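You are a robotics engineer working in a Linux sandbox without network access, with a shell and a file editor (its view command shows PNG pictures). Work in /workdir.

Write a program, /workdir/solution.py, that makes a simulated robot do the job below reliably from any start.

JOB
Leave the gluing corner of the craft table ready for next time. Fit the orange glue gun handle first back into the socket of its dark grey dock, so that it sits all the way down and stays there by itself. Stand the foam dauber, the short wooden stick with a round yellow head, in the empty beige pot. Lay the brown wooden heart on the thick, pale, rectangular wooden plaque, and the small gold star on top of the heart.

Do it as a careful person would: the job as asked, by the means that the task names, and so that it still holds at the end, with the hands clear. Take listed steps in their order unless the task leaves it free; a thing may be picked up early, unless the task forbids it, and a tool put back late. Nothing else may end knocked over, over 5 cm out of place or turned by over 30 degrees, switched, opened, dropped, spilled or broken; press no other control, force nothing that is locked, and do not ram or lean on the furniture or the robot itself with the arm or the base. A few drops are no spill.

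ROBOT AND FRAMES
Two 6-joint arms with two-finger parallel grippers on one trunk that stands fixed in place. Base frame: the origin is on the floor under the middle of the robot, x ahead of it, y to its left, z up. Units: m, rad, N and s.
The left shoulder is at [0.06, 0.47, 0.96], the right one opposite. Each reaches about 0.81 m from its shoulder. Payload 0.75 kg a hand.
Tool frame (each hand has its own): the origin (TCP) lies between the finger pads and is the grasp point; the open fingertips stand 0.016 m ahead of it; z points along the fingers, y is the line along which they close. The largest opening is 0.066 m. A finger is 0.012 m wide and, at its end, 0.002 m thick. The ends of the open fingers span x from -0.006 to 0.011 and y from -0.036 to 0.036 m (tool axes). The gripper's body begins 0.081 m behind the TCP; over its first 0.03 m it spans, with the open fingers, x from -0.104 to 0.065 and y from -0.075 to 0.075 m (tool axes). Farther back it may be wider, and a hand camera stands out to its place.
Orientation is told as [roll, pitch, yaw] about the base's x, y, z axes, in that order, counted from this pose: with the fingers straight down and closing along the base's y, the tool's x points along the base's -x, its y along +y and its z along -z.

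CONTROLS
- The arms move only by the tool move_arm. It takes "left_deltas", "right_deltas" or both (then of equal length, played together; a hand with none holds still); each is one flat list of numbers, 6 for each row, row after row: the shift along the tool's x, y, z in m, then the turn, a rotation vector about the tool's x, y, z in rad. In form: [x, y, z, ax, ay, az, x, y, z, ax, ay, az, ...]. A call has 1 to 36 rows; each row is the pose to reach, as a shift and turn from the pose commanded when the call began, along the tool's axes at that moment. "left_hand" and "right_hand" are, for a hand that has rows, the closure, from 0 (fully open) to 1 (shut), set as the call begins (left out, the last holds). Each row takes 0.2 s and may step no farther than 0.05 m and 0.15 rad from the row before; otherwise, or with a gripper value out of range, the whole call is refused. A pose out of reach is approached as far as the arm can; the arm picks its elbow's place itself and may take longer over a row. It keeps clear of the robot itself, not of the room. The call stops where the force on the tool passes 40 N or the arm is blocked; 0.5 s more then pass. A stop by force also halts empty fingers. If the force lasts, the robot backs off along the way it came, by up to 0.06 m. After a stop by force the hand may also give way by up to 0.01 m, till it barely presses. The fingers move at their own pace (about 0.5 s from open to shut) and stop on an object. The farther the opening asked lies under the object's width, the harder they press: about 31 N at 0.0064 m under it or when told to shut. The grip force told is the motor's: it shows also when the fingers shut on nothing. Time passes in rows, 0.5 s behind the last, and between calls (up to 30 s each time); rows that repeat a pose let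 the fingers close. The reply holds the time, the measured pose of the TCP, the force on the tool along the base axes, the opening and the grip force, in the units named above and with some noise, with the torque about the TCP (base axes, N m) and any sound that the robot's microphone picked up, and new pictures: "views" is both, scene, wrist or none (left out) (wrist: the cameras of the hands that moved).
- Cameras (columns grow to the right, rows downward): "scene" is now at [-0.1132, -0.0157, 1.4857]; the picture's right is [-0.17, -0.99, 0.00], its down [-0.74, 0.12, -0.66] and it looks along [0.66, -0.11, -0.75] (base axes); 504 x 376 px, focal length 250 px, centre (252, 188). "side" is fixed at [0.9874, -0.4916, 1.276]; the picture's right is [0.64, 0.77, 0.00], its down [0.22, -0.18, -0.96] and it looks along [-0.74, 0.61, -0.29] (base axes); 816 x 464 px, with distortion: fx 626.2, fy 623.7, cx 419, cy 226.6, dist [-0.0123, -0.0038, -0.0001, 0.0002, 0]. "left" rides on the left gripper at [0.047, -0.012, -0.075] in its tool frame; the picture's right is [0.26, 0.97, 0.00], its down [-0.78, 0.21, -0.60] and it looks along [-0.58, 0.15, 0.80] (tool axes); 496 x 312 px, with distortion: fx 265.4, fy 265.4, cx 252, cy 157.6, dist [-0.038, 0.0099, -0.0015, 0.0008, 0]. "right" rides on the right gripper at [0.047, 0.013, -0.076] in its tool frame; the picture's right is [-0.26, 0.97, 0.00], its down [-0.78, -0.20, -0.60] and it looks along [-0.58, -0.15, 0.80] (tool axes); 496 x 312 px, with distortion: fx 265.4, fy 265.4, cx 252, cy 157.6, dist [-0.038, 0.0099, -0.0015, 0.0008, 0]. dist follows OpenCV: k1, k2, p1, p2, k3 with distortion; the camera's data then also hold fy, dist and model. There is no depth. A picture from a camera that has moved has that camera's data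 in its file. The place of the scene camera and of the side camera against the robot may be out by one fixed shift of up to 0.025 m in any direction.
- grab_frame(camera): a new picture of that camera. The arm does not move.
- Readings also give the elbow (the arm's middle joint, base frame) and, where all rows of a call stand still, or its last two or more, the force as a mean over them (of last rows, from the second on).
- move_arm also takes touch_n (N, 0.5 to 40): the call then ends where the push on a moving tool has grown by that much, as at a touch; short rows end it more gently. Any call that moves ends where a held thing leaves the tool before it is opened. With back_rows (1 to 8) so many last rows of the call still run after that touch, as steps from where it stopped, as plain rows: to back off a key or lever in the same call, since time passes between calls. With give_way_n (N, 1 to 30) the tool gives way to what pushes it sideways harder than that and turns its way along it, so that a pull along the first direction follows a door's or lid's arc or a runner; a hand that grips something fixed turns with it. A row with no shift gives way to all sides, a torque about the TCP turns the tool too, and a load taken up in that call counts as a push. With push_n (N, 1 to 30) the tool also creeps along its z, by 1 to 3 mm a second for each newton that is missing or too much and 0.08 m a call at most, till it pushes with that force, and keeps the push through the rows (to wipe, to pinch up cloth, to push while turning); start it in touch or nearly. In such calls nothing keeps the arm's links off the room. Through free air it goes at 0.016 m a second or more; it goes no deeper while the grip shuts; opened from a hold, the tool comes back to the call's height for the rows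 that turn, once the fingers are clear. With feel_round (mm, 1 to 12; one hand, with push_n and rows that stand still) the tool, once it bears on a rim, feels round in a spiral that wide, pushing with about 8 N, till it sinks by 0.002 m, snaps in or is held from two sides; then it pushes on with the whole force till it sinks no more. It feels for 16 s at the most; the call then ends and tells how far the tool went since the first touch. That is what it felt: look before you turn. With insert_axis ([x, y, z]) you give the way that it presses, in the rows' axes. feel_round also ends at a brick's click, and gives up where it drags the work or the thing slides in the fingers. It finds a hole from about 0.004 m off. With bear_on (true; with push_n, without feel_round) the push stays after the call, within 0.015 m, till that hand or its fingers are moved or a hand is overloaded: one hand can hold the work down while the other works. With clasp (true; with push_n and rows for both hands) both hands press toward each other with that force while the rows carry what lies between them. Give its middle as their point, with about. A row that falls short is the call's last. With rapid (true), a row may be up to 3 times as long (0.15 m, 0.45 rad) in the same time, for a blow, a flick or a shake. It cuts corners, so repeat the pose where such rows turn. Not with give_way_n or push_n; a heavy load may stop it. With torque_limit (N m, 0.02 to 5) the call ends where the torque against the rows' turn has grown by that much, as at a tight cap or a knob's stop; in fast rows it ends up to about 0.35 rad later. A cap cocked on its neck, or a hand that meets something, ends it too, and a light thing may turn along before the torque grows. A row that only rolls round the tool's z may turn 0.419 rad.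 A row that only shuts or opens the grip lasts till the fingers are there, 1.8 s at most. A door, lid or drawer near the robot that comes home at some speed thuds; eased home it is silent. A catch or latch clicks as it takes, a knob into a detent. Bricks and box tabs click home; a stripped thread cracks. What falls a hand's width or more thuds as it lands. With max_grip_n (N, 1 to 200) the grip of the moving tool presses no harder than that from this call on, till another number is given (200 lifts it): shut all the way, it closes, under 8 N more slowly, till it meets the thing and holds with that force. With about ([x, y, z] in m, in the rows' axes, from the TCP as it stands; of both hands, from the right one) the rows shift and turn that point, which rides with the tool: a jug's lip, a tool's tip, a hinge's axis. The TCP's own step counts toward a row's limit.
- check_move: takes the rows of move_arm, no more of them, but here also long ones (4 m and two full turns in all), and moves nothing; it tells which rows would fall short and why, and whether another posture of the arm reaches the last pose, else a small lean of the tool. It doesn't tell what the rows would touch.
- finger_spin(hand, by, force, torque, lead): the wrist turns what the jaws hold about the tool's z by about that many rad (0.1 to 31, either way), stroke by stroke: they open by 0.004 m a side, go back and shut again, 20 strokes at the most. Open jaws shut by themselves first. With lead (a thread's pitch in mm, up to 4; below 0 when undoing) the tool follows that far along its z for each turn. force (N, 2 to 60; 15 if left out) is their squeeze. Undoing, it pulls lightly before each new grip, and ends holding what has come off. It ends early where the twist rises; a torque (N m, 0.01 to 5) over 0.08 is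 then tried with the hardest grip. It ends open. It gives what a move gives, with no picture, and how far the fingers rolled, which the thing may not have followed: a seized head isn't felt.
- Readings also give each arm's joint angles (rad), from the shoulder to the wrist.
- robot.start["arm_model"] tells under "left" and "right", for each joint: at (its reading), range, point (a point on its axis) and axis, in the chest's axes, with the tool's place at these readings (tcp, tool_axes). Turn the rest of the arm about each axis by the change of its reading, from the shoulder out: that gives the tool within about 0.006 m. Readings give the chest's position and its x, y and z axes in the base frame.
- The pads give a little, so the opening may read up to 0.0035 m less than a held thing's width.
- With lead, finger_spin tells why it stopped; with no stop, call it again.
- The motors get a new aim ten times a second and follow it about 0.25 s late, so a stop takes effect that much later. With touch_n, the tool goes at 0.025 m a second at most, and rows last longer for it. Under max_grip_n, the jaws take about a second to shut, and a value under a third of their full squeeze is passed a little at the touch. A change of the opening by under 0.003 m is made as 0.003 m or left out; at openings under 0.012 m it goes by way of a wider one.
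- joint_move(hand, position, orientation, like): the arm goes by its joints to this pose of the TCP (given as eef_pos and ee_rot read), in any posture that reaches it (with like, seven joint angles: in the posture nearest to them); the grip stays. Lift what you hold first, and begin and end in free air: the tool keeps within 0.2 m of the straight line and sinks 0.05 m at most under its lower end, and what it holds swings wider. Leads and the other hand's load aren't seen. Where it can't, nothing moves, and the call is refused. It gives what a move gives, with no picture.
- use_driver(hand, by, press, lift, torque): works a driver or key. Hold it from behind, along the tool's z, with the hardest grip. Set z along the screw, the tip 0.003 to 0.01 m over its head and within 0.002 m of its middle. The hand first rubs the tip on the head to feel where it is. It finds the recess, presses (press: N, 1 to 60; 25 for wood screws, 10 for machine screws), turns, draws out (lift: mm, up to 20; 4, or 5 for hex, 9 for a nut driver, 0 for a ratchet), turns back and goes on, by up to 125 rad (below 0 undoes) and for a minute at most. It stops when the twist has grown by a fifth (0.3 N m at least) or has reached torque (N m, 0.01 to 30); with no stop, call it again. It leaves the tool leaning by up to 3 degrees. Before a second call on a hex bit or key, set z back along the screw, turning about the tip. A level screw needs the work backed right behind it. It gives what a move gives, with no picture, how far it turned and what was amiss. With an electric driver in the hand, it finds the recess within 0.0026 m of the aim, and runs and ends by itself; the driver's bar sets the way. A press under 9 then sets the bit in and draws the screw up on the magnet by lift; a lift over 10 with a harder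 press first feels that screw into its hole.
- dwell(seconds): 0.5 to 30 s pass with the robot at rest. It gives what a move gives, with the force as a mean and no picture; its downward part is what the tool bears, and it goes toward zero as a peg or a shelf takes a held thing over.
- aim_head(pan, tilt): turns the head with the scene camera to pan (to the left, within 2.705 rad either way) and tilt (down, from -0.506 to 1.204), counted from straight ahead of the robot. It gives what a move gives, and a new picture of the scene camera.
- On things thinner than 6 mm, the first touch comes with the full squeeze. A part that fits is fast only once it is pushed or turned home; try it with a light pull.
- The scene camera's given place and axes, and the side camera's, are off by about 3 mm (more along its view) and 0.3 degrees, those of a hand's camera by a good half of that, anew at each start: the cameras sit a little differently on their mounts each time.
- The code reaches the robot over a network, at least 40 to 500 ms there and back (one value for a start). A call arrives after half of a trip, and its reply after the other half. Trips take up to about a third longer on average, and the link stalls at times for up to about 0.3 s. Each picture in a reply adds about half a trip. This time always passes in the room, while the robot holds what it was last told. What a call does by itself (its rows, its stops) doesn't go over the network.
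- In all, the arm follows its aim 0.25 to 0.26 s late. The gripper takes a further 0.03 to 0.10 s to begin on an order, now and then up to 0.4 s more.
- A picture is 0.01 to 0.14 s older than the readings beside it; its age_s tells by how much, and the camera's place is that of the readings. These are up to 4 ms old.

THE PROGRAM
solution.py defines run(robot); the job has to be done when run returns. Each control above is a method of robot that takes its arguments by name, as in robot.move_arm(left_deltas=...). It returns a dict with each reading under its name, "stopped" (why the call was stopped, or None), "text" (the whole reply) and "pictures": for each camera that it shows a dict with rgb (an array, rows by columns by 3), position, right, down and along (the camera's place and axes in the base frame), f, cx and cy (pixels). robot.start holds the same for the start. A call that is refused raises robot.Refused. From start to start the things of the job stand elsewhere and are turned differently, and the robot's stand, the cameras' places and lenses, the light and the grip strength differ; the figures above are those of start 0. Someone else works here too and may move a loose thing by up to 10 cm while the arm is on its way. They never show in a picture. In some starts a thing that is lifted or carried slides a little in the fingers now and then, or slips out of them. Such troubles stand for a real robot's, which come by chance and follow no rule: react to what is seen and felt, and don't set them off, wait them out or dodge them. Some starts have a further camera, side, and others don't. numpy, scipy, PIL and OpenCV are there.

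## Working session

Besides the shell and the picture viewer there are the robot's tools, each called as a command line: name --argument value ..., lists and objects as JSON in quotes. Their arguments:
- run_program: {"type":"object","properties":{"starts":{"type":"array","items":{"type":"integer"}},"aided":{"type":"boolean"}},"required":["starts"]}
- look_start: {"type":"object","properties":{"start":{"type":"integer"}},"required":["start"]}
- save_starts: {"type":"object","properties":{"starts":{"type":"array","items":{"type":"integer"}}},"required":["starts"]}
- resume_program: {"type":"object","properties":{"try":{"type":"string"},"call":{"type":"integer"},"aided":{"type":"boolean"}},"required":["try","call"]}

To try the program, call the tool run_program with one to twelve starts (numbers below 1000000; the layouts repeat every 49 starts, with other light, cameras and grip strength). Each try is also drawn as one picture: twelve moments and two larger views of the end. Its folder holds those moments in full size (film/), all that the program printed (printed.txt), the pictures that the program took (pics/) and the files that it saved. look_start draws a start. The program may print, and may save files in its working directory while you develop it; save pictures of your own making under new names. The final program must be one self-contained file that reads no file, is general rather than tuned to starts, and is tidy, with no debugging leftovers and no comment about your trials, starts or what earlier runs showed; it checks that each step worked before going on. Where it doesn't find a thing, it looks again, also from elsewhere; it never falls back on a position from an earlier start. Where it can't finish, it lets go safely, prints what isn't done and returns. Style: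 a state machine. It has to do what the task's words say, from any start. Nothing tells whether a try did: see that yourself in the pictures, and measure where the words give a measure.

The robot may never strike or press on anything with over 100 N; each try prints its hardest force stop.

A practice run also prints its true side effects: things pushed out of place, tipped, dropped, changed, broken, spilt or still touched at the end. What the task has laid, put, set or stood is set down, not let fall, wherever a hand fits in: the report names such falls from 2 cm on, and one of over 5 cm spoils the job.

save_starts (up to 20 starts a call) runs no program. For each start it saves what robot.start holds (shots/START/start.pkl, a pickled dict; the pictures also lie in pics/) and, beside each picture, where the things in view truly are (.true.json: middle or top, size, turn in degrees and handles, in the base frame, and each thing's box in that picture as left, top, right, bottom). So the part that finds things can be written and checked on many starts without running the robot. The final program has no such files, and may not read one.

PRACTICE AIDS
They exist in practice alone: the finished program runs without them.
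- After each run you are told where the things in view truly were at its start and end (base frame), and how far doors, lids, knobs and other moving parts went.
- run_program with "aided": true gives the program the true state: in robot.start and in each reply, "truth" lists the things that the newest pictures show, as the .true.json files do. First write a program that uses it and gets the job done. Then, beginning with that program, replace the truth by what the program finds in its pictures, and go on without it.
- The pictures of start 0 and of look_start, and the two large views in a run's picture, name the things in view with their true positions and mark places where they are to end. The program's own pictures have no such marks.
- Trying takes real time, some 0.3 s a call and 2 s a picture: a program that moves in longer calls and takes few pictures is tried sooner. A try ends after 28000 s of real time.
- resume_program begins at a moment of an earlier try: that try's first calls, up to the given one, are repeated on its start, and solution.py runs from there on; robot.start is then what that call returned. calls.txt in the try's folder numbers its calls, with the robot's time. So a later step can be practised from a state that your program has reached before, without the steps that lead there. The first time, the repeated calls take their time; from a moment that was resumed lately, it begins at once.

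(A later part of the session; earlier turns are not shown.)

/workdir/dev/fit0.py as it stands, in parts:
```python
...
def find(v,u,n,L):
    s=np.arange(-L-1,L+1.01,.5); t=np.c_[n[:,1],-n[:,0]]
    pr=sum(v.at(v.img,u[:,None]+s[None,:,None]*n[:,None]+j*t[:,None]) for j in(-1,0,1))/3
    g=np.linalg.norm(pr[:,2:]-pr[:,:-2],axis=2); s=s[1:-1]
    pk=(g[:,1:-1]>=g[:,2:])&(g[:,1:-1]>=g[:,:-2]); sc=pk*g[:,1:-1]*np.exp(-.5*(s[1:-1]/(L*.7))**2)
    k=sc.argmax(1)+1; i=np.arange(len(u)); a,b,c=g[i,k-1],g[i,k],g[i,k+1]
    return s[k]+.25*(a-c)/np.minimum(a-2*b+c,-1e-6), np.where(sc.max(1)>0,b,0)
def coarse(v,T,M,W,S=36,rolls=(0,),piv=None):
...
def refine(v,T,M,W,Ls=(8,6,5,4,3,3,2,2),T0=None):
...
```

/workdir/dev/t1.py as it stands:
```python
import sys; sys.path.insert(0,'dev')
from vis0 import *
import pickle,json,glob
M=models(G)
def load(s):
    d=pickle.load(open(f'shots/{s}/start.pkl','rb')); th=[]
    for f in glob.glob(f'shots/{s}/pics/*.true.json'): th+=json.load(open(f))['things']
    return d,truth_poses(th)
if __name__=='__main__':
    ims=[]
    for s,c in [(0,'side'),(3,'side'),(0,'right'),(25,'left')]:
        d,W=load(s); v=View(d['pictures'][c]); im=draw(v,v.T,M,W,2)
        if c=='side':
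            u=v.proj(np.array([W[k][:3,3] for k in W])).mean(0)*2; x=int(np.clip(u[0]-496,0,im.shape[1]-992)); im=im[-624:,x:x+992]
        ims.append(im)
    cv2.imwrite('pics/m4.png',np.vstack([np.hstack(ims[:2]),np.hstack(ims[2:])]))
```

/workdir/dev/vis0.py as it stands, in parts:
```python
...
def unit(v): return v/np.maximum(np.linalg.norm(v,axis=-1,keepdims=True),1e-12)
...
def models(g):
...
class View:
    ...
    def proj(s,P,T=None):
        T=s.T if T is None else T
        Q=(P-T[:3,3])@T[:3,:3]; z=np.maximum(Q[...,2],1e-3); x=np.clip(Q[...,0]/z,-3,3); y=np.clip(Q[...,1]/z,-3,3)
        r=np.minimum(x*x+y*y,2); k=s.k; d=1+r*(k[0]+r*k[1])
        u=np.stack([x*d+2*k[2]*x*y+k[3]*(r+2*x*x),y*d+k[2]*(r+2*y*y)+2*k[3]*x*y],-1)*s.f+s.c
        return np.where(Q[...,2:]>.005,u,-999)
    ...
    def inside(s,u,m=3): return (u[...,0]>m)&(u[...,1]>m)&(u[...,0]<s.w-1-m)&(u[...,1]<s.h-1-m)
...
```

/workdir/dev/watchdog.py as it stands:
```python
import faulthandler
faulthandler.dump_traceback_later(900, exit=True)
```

```bash
cd /workdir; cat > dev/fing2.py <<'E'
import sys; sys.path.insert(0,'dev')
from fit0 import *
np.set_printoptions(precision=1,suppress=True,linewidth=200)
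MO,D=pickle.load(open('/tmp/fd.pkl','rb')); NM=max(d[1] for d in D)+1
for d in D: d[3].lum=d[3].img.max(2)
def ray(h,u,z):
    v=D[0][3]; T=MO[h]; r=T[:3,:3]@np.r_[(np.array(u)/1.3-v.c)/v.f,1]; return T[:3,3]+r*(z-T[2,3])/r[2]
# x, y', z
V=np.array([[9.1,1.1,16],[0.5,.7,16],[9,3,15],[-8,0,-40],[10,25,-40],[22,0,-42]])/1000
V[3]=ray('left',(100,400),-.035); V[3,1]=-V[3,1]-.0529/2
V[4]=ray('left',(5,118),-.03); V[4,1]=-V[4,1]-.0529/2
print(V*1000)
LN=[(0,1),(1,3),(2,4),(0,5)]
x=np.r_[V.ravel(),np.zeros(3*NM)]; x0=x.copy()
def pts(x,d,sg,a,b):
    V=x[:18].reshape(-1,3); u=np.linspace(.12,.88,12)[:,None] if (a,b)!=(0,1) else np.linspace(.25,.75,4)[:,None]
    P=V[a]+(V[b]-V[a])*u; P=np.c_[P[:,0],sg*(P[:,1]+d[2]/2),P[:,2]]
    return d[3].proj(P-x[18+3*d[1]:21+3*d[1]],MO[d[0]])
for it,L in enumerate((14,12,10,8,6,4,3,3,3,3)):
    sd=np.r_[[.01]*18,[.002]*3*NM]; sd[[2,5,8,11,14,17]]=[.002,.002,.0005,.0002,.0002,.0002]
    H=np.diag(1/sd**2); g=-H@(x-x0); st_={}
    for d in D:
        for sg in(-1,1):
            for a,b in LN:
                v=d[3]; u=pts(x,d,sg,a,b); t=unit(u[-1]-u[0]); n=np.tile([t[1],-t[0]],(len(u),1)); e,st=find(v,u,n,L)
                q=u+e[:,None]*n; l1,l2=v.at(v.lum,q+4*n),v.at(v.lum,q-4*n); ok=v.inside(u,8)&(np.minimum(l1,l2)<.45)&(np.maximum(l1,l2)>.65)
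                if (a,b)==(0,5): ok&=(d[2]<.02)&(sg*(1 if d[0]=='left' else -1)<0)
                if not ok.any(): continue
                ix=list(range(18))+[18+3*d[1]+k for k in range(3)]
                J=np.stack([((pts(x+1e-5*(np.arange(len(x))==k),d,sg,a,b)-u)*n).sum(1)/1e-5 for k in ix],1); w=ok/(1+(e/(L/3))**2)**2*(6 if d[2]<.06 else 1)
                H[np.ix_(ix,ix)]+=J.T@(J*w[:,None]); g[ix]+=J.T@(w*e); st_.setdefault((a,b),[]).extend(e[ok])
    x+=np.linalg.solve(H,g)
print(x[:18].reshape(-1,3)*1000); m=x[18:].reshape(-1,3)*1000; print(m[:4],m.mean(0),m.std(0)); print({k:(len(e),np.median(np.abs(e)).round(2)) for k,e in st_.items()})
ims=[]
for d in [D[k] for k in (0,2,3,4,5,9)]:
    im=cv2.resize((255*d[3].img[...,::-1]).astype(np.uint8),None,fx=1.3,fy=1.3)
    for sg in(-1,1):
        for a,b in LN:
            for u in pts(x,d,sg,a,b): cv2.circle(im,tuple(np.round(u*1.3).astype(int).tolist()),1,(0,255,0),-1)
    ims.append(im)
cv2.imwrite('pics/m5.png',np.vstack([np.hstack(ims[:3]),np.hstack(ims[3:])]))
E
time python3 dev/fing2.py
```

```text
[[  9.1   1.1  16. ]
 [  0.5   0.7  16. ]
 [  9.    3.   15. ]
 [-56.9  18.2 -35. ]
 [ 17.2  24.5 -30. ]
 [ 22.    0.  -42. ]]
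[[  4.7   0.1  15.8]
 [ -1.7   0.1  15.9]
 [  8.1   2.9  15. ]
 [-19.8   5.1 -35. ]
 [ 17.3  22.1 -30. ]
 [ 24.4   5.9 -42. ]]
[[-2.2 -0.1  2.7]
 [-1.5  3.1  1.5]
 [ 0.8  0.6 -0. ]
 [-0.2  0.3  2.9]] [-0.   0.2  0. ] [1.4 1.3 1.7]
{(2, 4): (1138, np.float64(0.16)), (0, 1): (382, np.float64(0.14)), (1, 3): (1210, np.float64(0.09)), (0, 5): (19, np.float64(0.07))}
real	0m8.951s
user	0m8.933s
sys	0m0.168s
```

View /workdir/pics/m5.png

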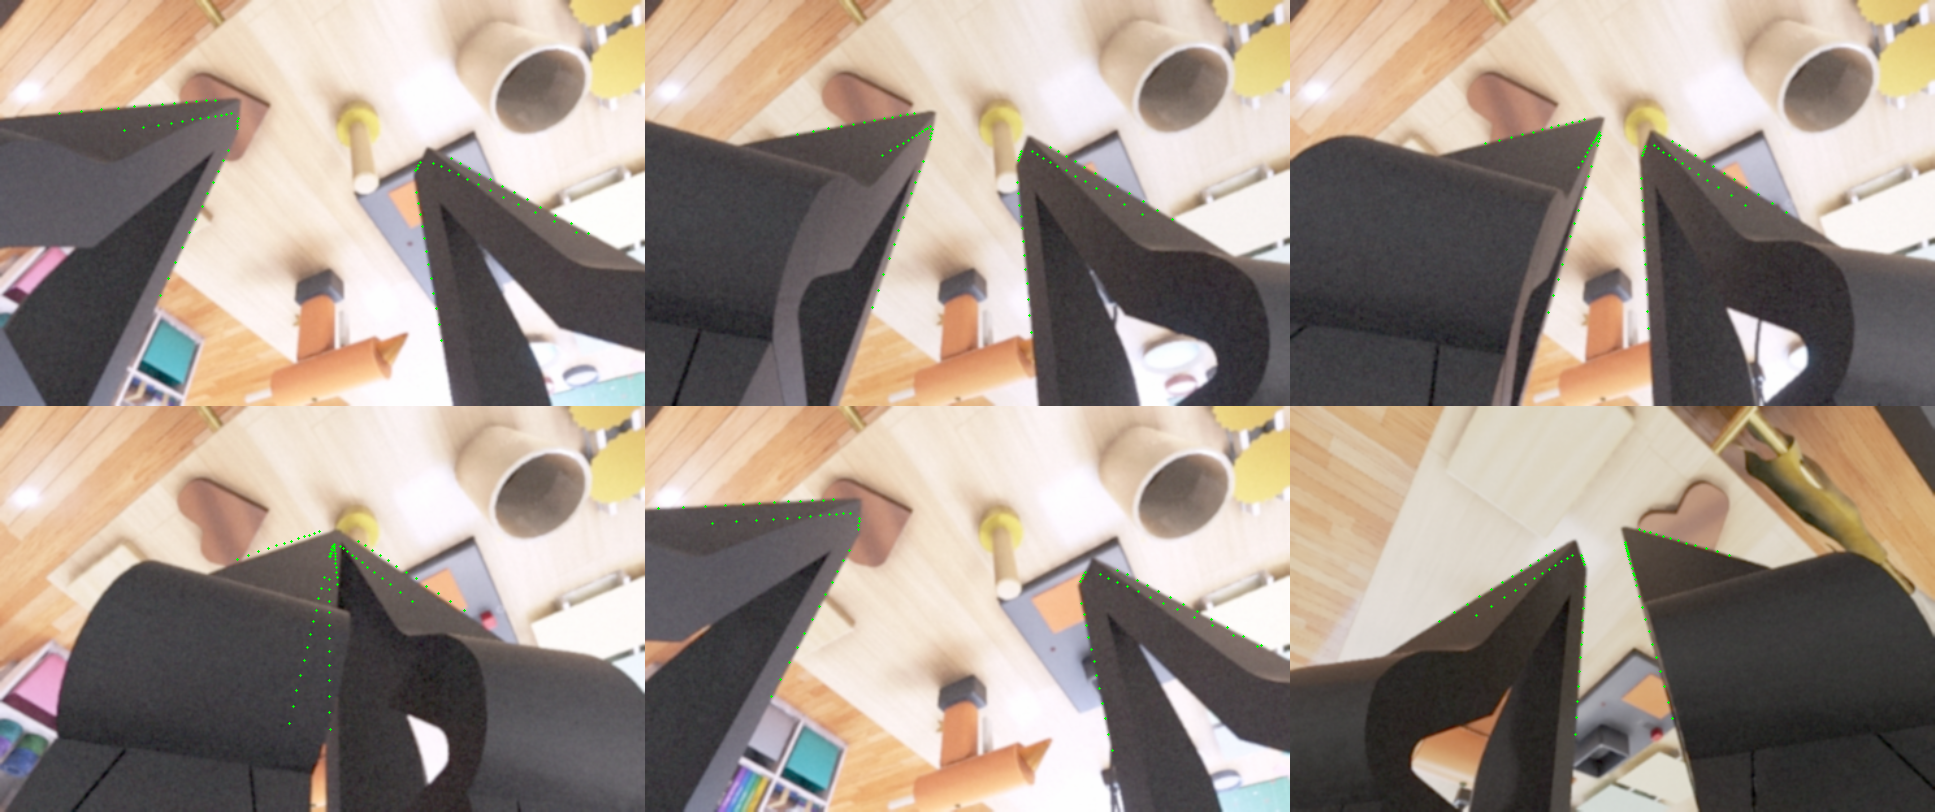

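```bash
cd /workdir
cat > dev/col.py <<'E'
import sys; sys.path.insert(0,'dev')
from fit0 import *
np.set_printoptions(precision=2,suppress=True,linewidth=200)
g,D=pickle.load(open('dev/g.pkl','rb')); M=models(g); FM=pickle.load(open('dev/fm.pkl','rb')); V=[]
for s,c,T in D:
    if c!='side': d,W=load(s); v=View(d['pictures'][c]); v.mask=FM[c]; V.append((s,c,v,T,W))
for s in range(40):
    d,W=load(s); v=View(d['pictures']['scene']); v.mask=None; T=coarse(v,v.T,M,W,S=10); T,r=refine(v,T,M,W,(3,2,2),T0=v.T); V.append((s,'scene',v,T,W))
for run,s in(('003_start0',0),('005_start1',1),('005_start9',9)):
    L=pickle.load(open(f'runs/{run}/log.pkl','rb')); W=load(s)[1]
    for o in pickle.load(open(f'runs/{run}/err.pkl','rb')):
        if o[6]>.35 and L[o[0]][2][o[1]+'_grip_width']>.06: v=View(L[o[0]][2]['pictures'][o[1]]); v.mask=FM[o[1]]; V.append((s,o[1],v,o[4],W))
PR={'barrel':('gun',[[x,0,.118] for x in(-.025,0,.03,.055)]),'handle':('gun',[[0,0,z] for z in(.05,.07)]),'foot':('gun',[[x,0,.012] for x in(-.015,.015)]),
'plate':('dock',[[x,y,.012] for x in(-.045,0,.09,.125) for y in(-.045,.045)]),'pad':('dock',[[x,y,.015] for x in(.085,.11) for y in(-.015,.015)]),
'head':('dauber',[[0,0,.008]]),'stick':('dauber',[[0,0,.06],[0,0,.08]]),'mouth':('pot',[[x,y,.08] for x in(-.01,.01) for y in(-.01,.01)]),'potside':('pot',[[0,0,.02]]),
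'heart':('heart',[[0,0,.01],[-.018,.012,.01],[.018,.012,.01],[0,-.018,.01]]),'plaque':('plaque',[[x,y,.014] for x in(-.03,.03) for y in(-.02,.02)]),'star':('star',[[0,0,.004]])}
S={}
for s,c,v,T,W in V:
    im=cv2.GaussianBlur(v.rgb.astype(np.float32),(0,0),.8)
    P=np.array([[x,y,0] for x in np.linspace(0,.3,15) for y in np.linspace(-.15,.28,20)]); u=v.proj(app(W['dock'],P),T); ok=v.inside(u)
    if v.mask is not None: ok&=v.at(v.mask,u)==0
    t=v.at(im,u)[ok]; t=t[t.sum(1)>np.percentile(t.sum(1),40)] if ok.sum()>10 else None
    if t is None: continue
    tb=np.median(t,0); S.setdefault(('table',c=='scene'),[]).append(tb)
    for k,(n,P) in PR.items():
        u=v.proj(app(W[n],P),T); ok=v.inside(u)
        if v.mask is not None: ok&=v.at(v.mask,u)==0
        for x in v.at(im,u)[ok]:
            l=np.log((x+12)/(tb+12))
            if c=='scene' and x.max()<45 and k not in('foot','plate','mouth'): continue
            S.setdefault((k,c=='scene'),[]).append([l[0],l[0]-l[1],l[1]-l[2]])
for k in sorted(S): print(k,len(S[k]),*np.percentile(S[k],[4,50,96],axis=0).T)
pickle.dump([(s,c,T) for s,c,v,T,W in V if c=='scene'],open('dev/sceneT.pkl','wb'))
E
time python3 dev/col.py
```

```text
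('barrel', False) 292 [-0.17 -0.09 -0.01] [0.27 0.47 0.69] [0.3  0.49 0.61]
('barrel', True) 157 [-0.42 -0.07 -0.01] [0.19 0.43 0.57] [0.35 0.52 0.62]
('foot', False) 164 [-1.6  -1.38 -1.04] [-0.01  0.08  0.19] [-0.23 -0.1   0.05]
('foot', True) 80 [-1.55 -1.35 -1.  ] [0.09 0.18 0.3 ] [-0.14 -0.05  0.09]
('handle', False) 150 [-0.28 -0.17 -0.09] [0.53 0.65 0.77] [0.38 0.53 0.68]
('handle', True) 80 [-0.28 -0.15 -0.07] [0.44 0.67 0.75] [0.44 0.57 0.73]
('head', False) 99 [-0.59 -0.33 -0.1 ] [0.06 0.21 0.33] [0.33 0.82 1.01]
('head', True) 40 [-0.46 -0.2  -0.06] [0.08 0.16 0.27] [0.52 0.73 0.91]
('heart', False) 374 [-0.67 -0.4  -0.23] [0.21 0.38 0.52] [0.01 0.11 0.21]
('heart', True) 160 [-0.47 -0.28 -0.13] [0.19 0.26 0.39] [-0.02  0.06  0.18]
('mouth', False) 359 [-1.71 -1.15 -0.68] [0.1  0.19 0.3 ] [-0.01  0.09  0.24]
('mouth', True) 160 [-1.48 -1.07 -0.59] [0.15 0.22 0.34] [0.08 0.17 0.31]
('pad', False) 412 [-0.21 -0.02  0.02] [0.21 0.39 0.47] [0.19 0.39 0.52]
('pad', True) 157 [-0.3  -0.04  0.01] [0.16 0.32 0.45] [0.14 0.26 0.47]
('plaque', False) 284 [-0.07 -0.01  0.03] [-0.02 -0.    0.03] [-0.03  0.04  0.12]
('plaque', True) 160 [-0.05 -0.01  0.01] [-0.02 -0.01  0.01] [-0.03  0.01  0.06]
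('plate', False) 796 [-1.01 -0.5  -0.14] [-0.12 -0.04  0.07] [-0.33 -0.22 -0.04]
('plate', True) 320 [-1.73 -0.5  -0.27] [-0.07 -0.02  0.11] [-0.25 -0.17 -0.01]
('potside', False) 95 [-1.85 -0.31 -0.14] [0.01 0.18 0.24] [-0.09  0.23  0.32]
('potside', True) 40 [-0.57 -0.31 -0.13] [0.1  0.21 0.3 ] [0.19 0.26 0.35]
('star', False) 70 [-0.42 -0.02  0.13] [-0.11  0.06  0.63] [-0.14  0.69  0.97]
('star', True) 39 [-0.52 -0.04  0.14] [-0.06  0.03  0.42] [-0.04  0.5   0.77]
('stick', False) 195 [-0.5  -0.31 -0.04] [0.02 0.26 0.35] [0.09 0.38 0.51]
('stick', True) 80 [-0.63 -0.35 -0.14] [0.17 0.25 0.36] [0.29 0.38 0.47]
('table', False) 157 [186.47 220.45 250.41] [164.12 197.4  225.16] [122.15 158.81 202.46]
('table', True) 40 [193.46 220.45 246.8 ] [175.33 203.18 230.06] [141.58 174.85 207.29]
real	0m7.807s
user	0m5.505s
sys	0m1.426s
```

```bash
cd /workdir; ls -la . dev runs; cat dev/watchdog.py; cat dev/base_exp.py
```

```text
.:
total 36
drwxr-xr-x  7 agent agent 4096 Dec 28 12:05 .
drwxr-xr-x 22 root  root  4096 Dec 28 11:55 ..
drwxr-xr-x  2 agent agent 4096 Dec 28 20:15 dev
drwxr-xr-x  2 agent agent 4096 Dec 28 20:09 pics
drwxr-xr-x  7 agent agent 4096 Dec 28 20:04 runs
drwxr-xr-x 42 agent agent 4096 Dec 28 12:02 shots
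-rw-r--r--  1 agent agent 5013 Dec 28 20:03 solution.py
drwxr-xr-x  3 agent agent 4096 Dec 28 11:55 start0

dev:
total 428
drwxr-xr-x 2 agent agent   4096 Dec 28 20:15 .
drwxr-xr-x 7 agent agent   4096 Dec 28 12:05 ..
-rw-r--r-- 1 agent agent   3022 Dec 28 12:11 base_exp.py
-rw-r--r-- 1 agent agent   2471 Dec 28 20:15 col.py
-rw-r--r-- 1 agent agent    907 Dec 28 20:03 dry.py
-rw-r--r-- 1 agent agent   1489 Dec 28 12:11 err0.py
-rw-r--r-- 1 agent agent   1218 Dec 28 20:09 err1.py
-rw-r--r-- 1 agent agent   1051 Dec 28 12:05 exp1.py
-rw-r--r-- 1 agent agent   1921 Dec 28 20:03 exp2.py
-rw-r--r-- 1 agent agent   1803 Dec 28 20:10 fing.py
-rw-r--r-- 1 agent agent   2451 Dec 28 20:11 fing2.py
-rw-r--r-- 1 agent agent   4809 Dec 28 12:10 fit0.py
-rw-r--r-- 1 agent agent 309733 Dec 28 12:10 fm.pkl
-rw-r--r-- 1 agent agent    559 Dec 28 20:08 fr0.py
-rw-r--r-- 1 agent agent   1167 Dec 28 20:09 fr1.py
-rw-r--r-- 1 agent agent  17912 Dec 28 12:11 g.pkl
-rw-r--r-- 1 agent agent    971 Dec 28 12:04 kin.py
-rw-r--r-- 1 agent agent    641 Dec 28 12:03 mont.py
-rw-r--r-- 1 agent agent   6768 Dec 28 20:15 sceneT.pkl
-rw-r--r-- 1 agent agent    881 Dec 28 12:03 summ.py
-rw-r--r-- 1 agent agent    709 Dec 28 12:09 t1.py
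-rw-r--r-- 1 agent agent   8808 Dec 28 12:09 vis0.py
-rw-r--r-- 1 agent agent     70 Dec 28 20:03 watchdog.py

runs:
total 28
drwxr-xr-x 7 agent agent 4096 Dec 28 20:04 .
drwxr-xr-x 7 agent agent 4096 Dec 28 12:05 ..
drwxr-xr-x 4 agent agent 4096 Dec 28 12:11 003_start0
drwxr-xr-x 4 agent agent 4096 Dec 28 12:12 004_start1
drwxr-xr-x 4 agent agent 4096 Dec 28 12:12 004_start9
drwxr-xr-x 4 agent agent 4096 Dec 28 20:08 005_start1
drwxr-xr-x 4 agent agent 4096 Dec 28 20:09 005_start9
import faulthandler
faulthandler.dump_traceback_later(900, exit=True)
import numpy as np, pickle, math, time, os
from scipy.spatial.transform import Rotation as Rot
R0=np.diag([-1.,1,-1])
def rv(v): return Rot.from_rotvec(v).as_matrix()
def lg(R): return Rot.from_matrix(R).as_rotvec()
def rz(a): return rv([0,0,a])
def ry(a): return rv([0,a,0])
def rot_of(rpy): return Rot.from_euler('xyz',rpy).as_matrix()@R0
def rpy_of(R): return Rot.from_matrix(R@R0).as_euler('xyz')
def tool(az,tilt,spin=0.): return rz(az)@ry(-tilt)@R0@rz(spin)
class X:
    def __init__(s,robot):
        s.r=robot; s.last=robot.start; s.log=[('start',None,robot.start)]
        s.cmd={h:s.pose(h) for h in ('left','right')}
    def pose(s,h): return np.array(s.last[h+'_eef_pos']),rot_of(s.last[h+'_ee_rot'])
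    def call(s,name,**k):
        r=getattr(s.r,name)(**k)
        if 'left_eef_pos' in r: s.last=r
        s.log.append((name,dict(k,cmd=dict(s.cmd)),r)); return r
    def goto(s,h,p,R,step=0.04,hold=1,**k):
        p0,Rc=s.cmd[h]; d=Rc.T@(np.array(p)-p0); w=lg(Rc.T@R)
        n=max(1,math.ceil(np.linalg.norm(d)/step),math.ceil(np.linalg.norm(w)/0.14))
        rows=[np.r_[d,w]*min(1,(i+1)/n) for i in range(n+hold)]
        s.cmd[h]=(np.array(p),R)
        r=s.call('move_arm',**{h+'_deltas':[float(x) for x in np.ravel(rows)]},**k)
        pm,Rm=s.pose(h)
        print(h,'t',r['time'],'to',np.round(p,3),'err',np.round((pm-p)*1000,1),np.round(np.degrees(lg(Rm@R.T)),1),'F',r[h+'_contact_force'],'w',r[h+'_grip_width'],r[h+'_finger_force'],r['stopped'])
        return r
    def save(s): pickle.dump(s.log,open('log.pkl','wb'))
SG={'left':-1,'right':1}
def fkq(h,q):
    s=SG[h]; S=np.array([.06,-.47*s,.96]); A=rz(s*q[0])@ry(q[1]); B=A@ry(q[2]); W=S+A@[.0595,0,.3]+B@[0,0,.3]
    R=B@rz(s*q[3])@ry(q[4])@rz(s*q[5]); return W+R@[0,0,.1997],R
def ikq(h,p,R):
    s=SG[h]; S=np.array([.06,-.47*s,.96]); W=np.array(p)-R@[0,0,.1997]-S; d=np.linalg.norm(W); L1=math.hypot(.0595,.3); o=math.atan2(.0595,.3)
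    if d>.585: return None
    e=math.acos((d*d-L1*L1-.09)/(2*L1*.3)); a=math.atan2(W[1],W[0]); q2=math.atan2(math.hypot(*W[:2]),W[2])-math.atan2(.3*math.sin(e),L1+.3*math.cos(e))-o
    N=(rz(a)@ry(q2+e+o)).T@R; q5=math.atan2(N[1,2],N[0,2]); q6=math.acos(N[2,2]); q7=math.atan2(N[2,1],-N[2,0])
    q=np.array([s*a,q2,e+o,s*q5,q6,s*q7])
    return q if q6<2.15 and q6>.3 and abs(q7)<2.9 and abs(q5)<2 and q2<1.18 else None
def jgo(x,h,q1,**k):
    p0,R0_=x.cmd[h]; q0=np.array(x.last[h+'_joint angles'])[[0,1,3,4,5,6]]
    for n in range(2,35):
        Ps=[(p0,R0_)]+[fkq(h,q0+(q1-q0)*(i+1)/n) for i in range(n)]
        if all(np.linalg.norm(a[0]-b[0])<.04 and np.linalg.norm(lg(a[1].T@b[1]))<.135 for a,b in zip(Ps,Ps[1:])): break
    rows=[np.r_[R0_.T@(p-p0),lg(R0_.T@R)] for p,R in Ps[1:]+Ps[-1:]]
    x.cmd[h]=Ps[-1]; r=x.call('move_arm',**{h+'_deltas':[float(v) for v in np.ravel(rows)]},**k)
    pm,Rm=x.pose(h); print(h,'t',r['time'],'err',np.round((pm-Ps[-1][0])*1000,1),np.round(np.degrees(lg(Rm@Ps[-1][1].T)),1),'F',r[h+'_contact_force'],r['stopped'],'out of reach' in r['text'])
    return r
```

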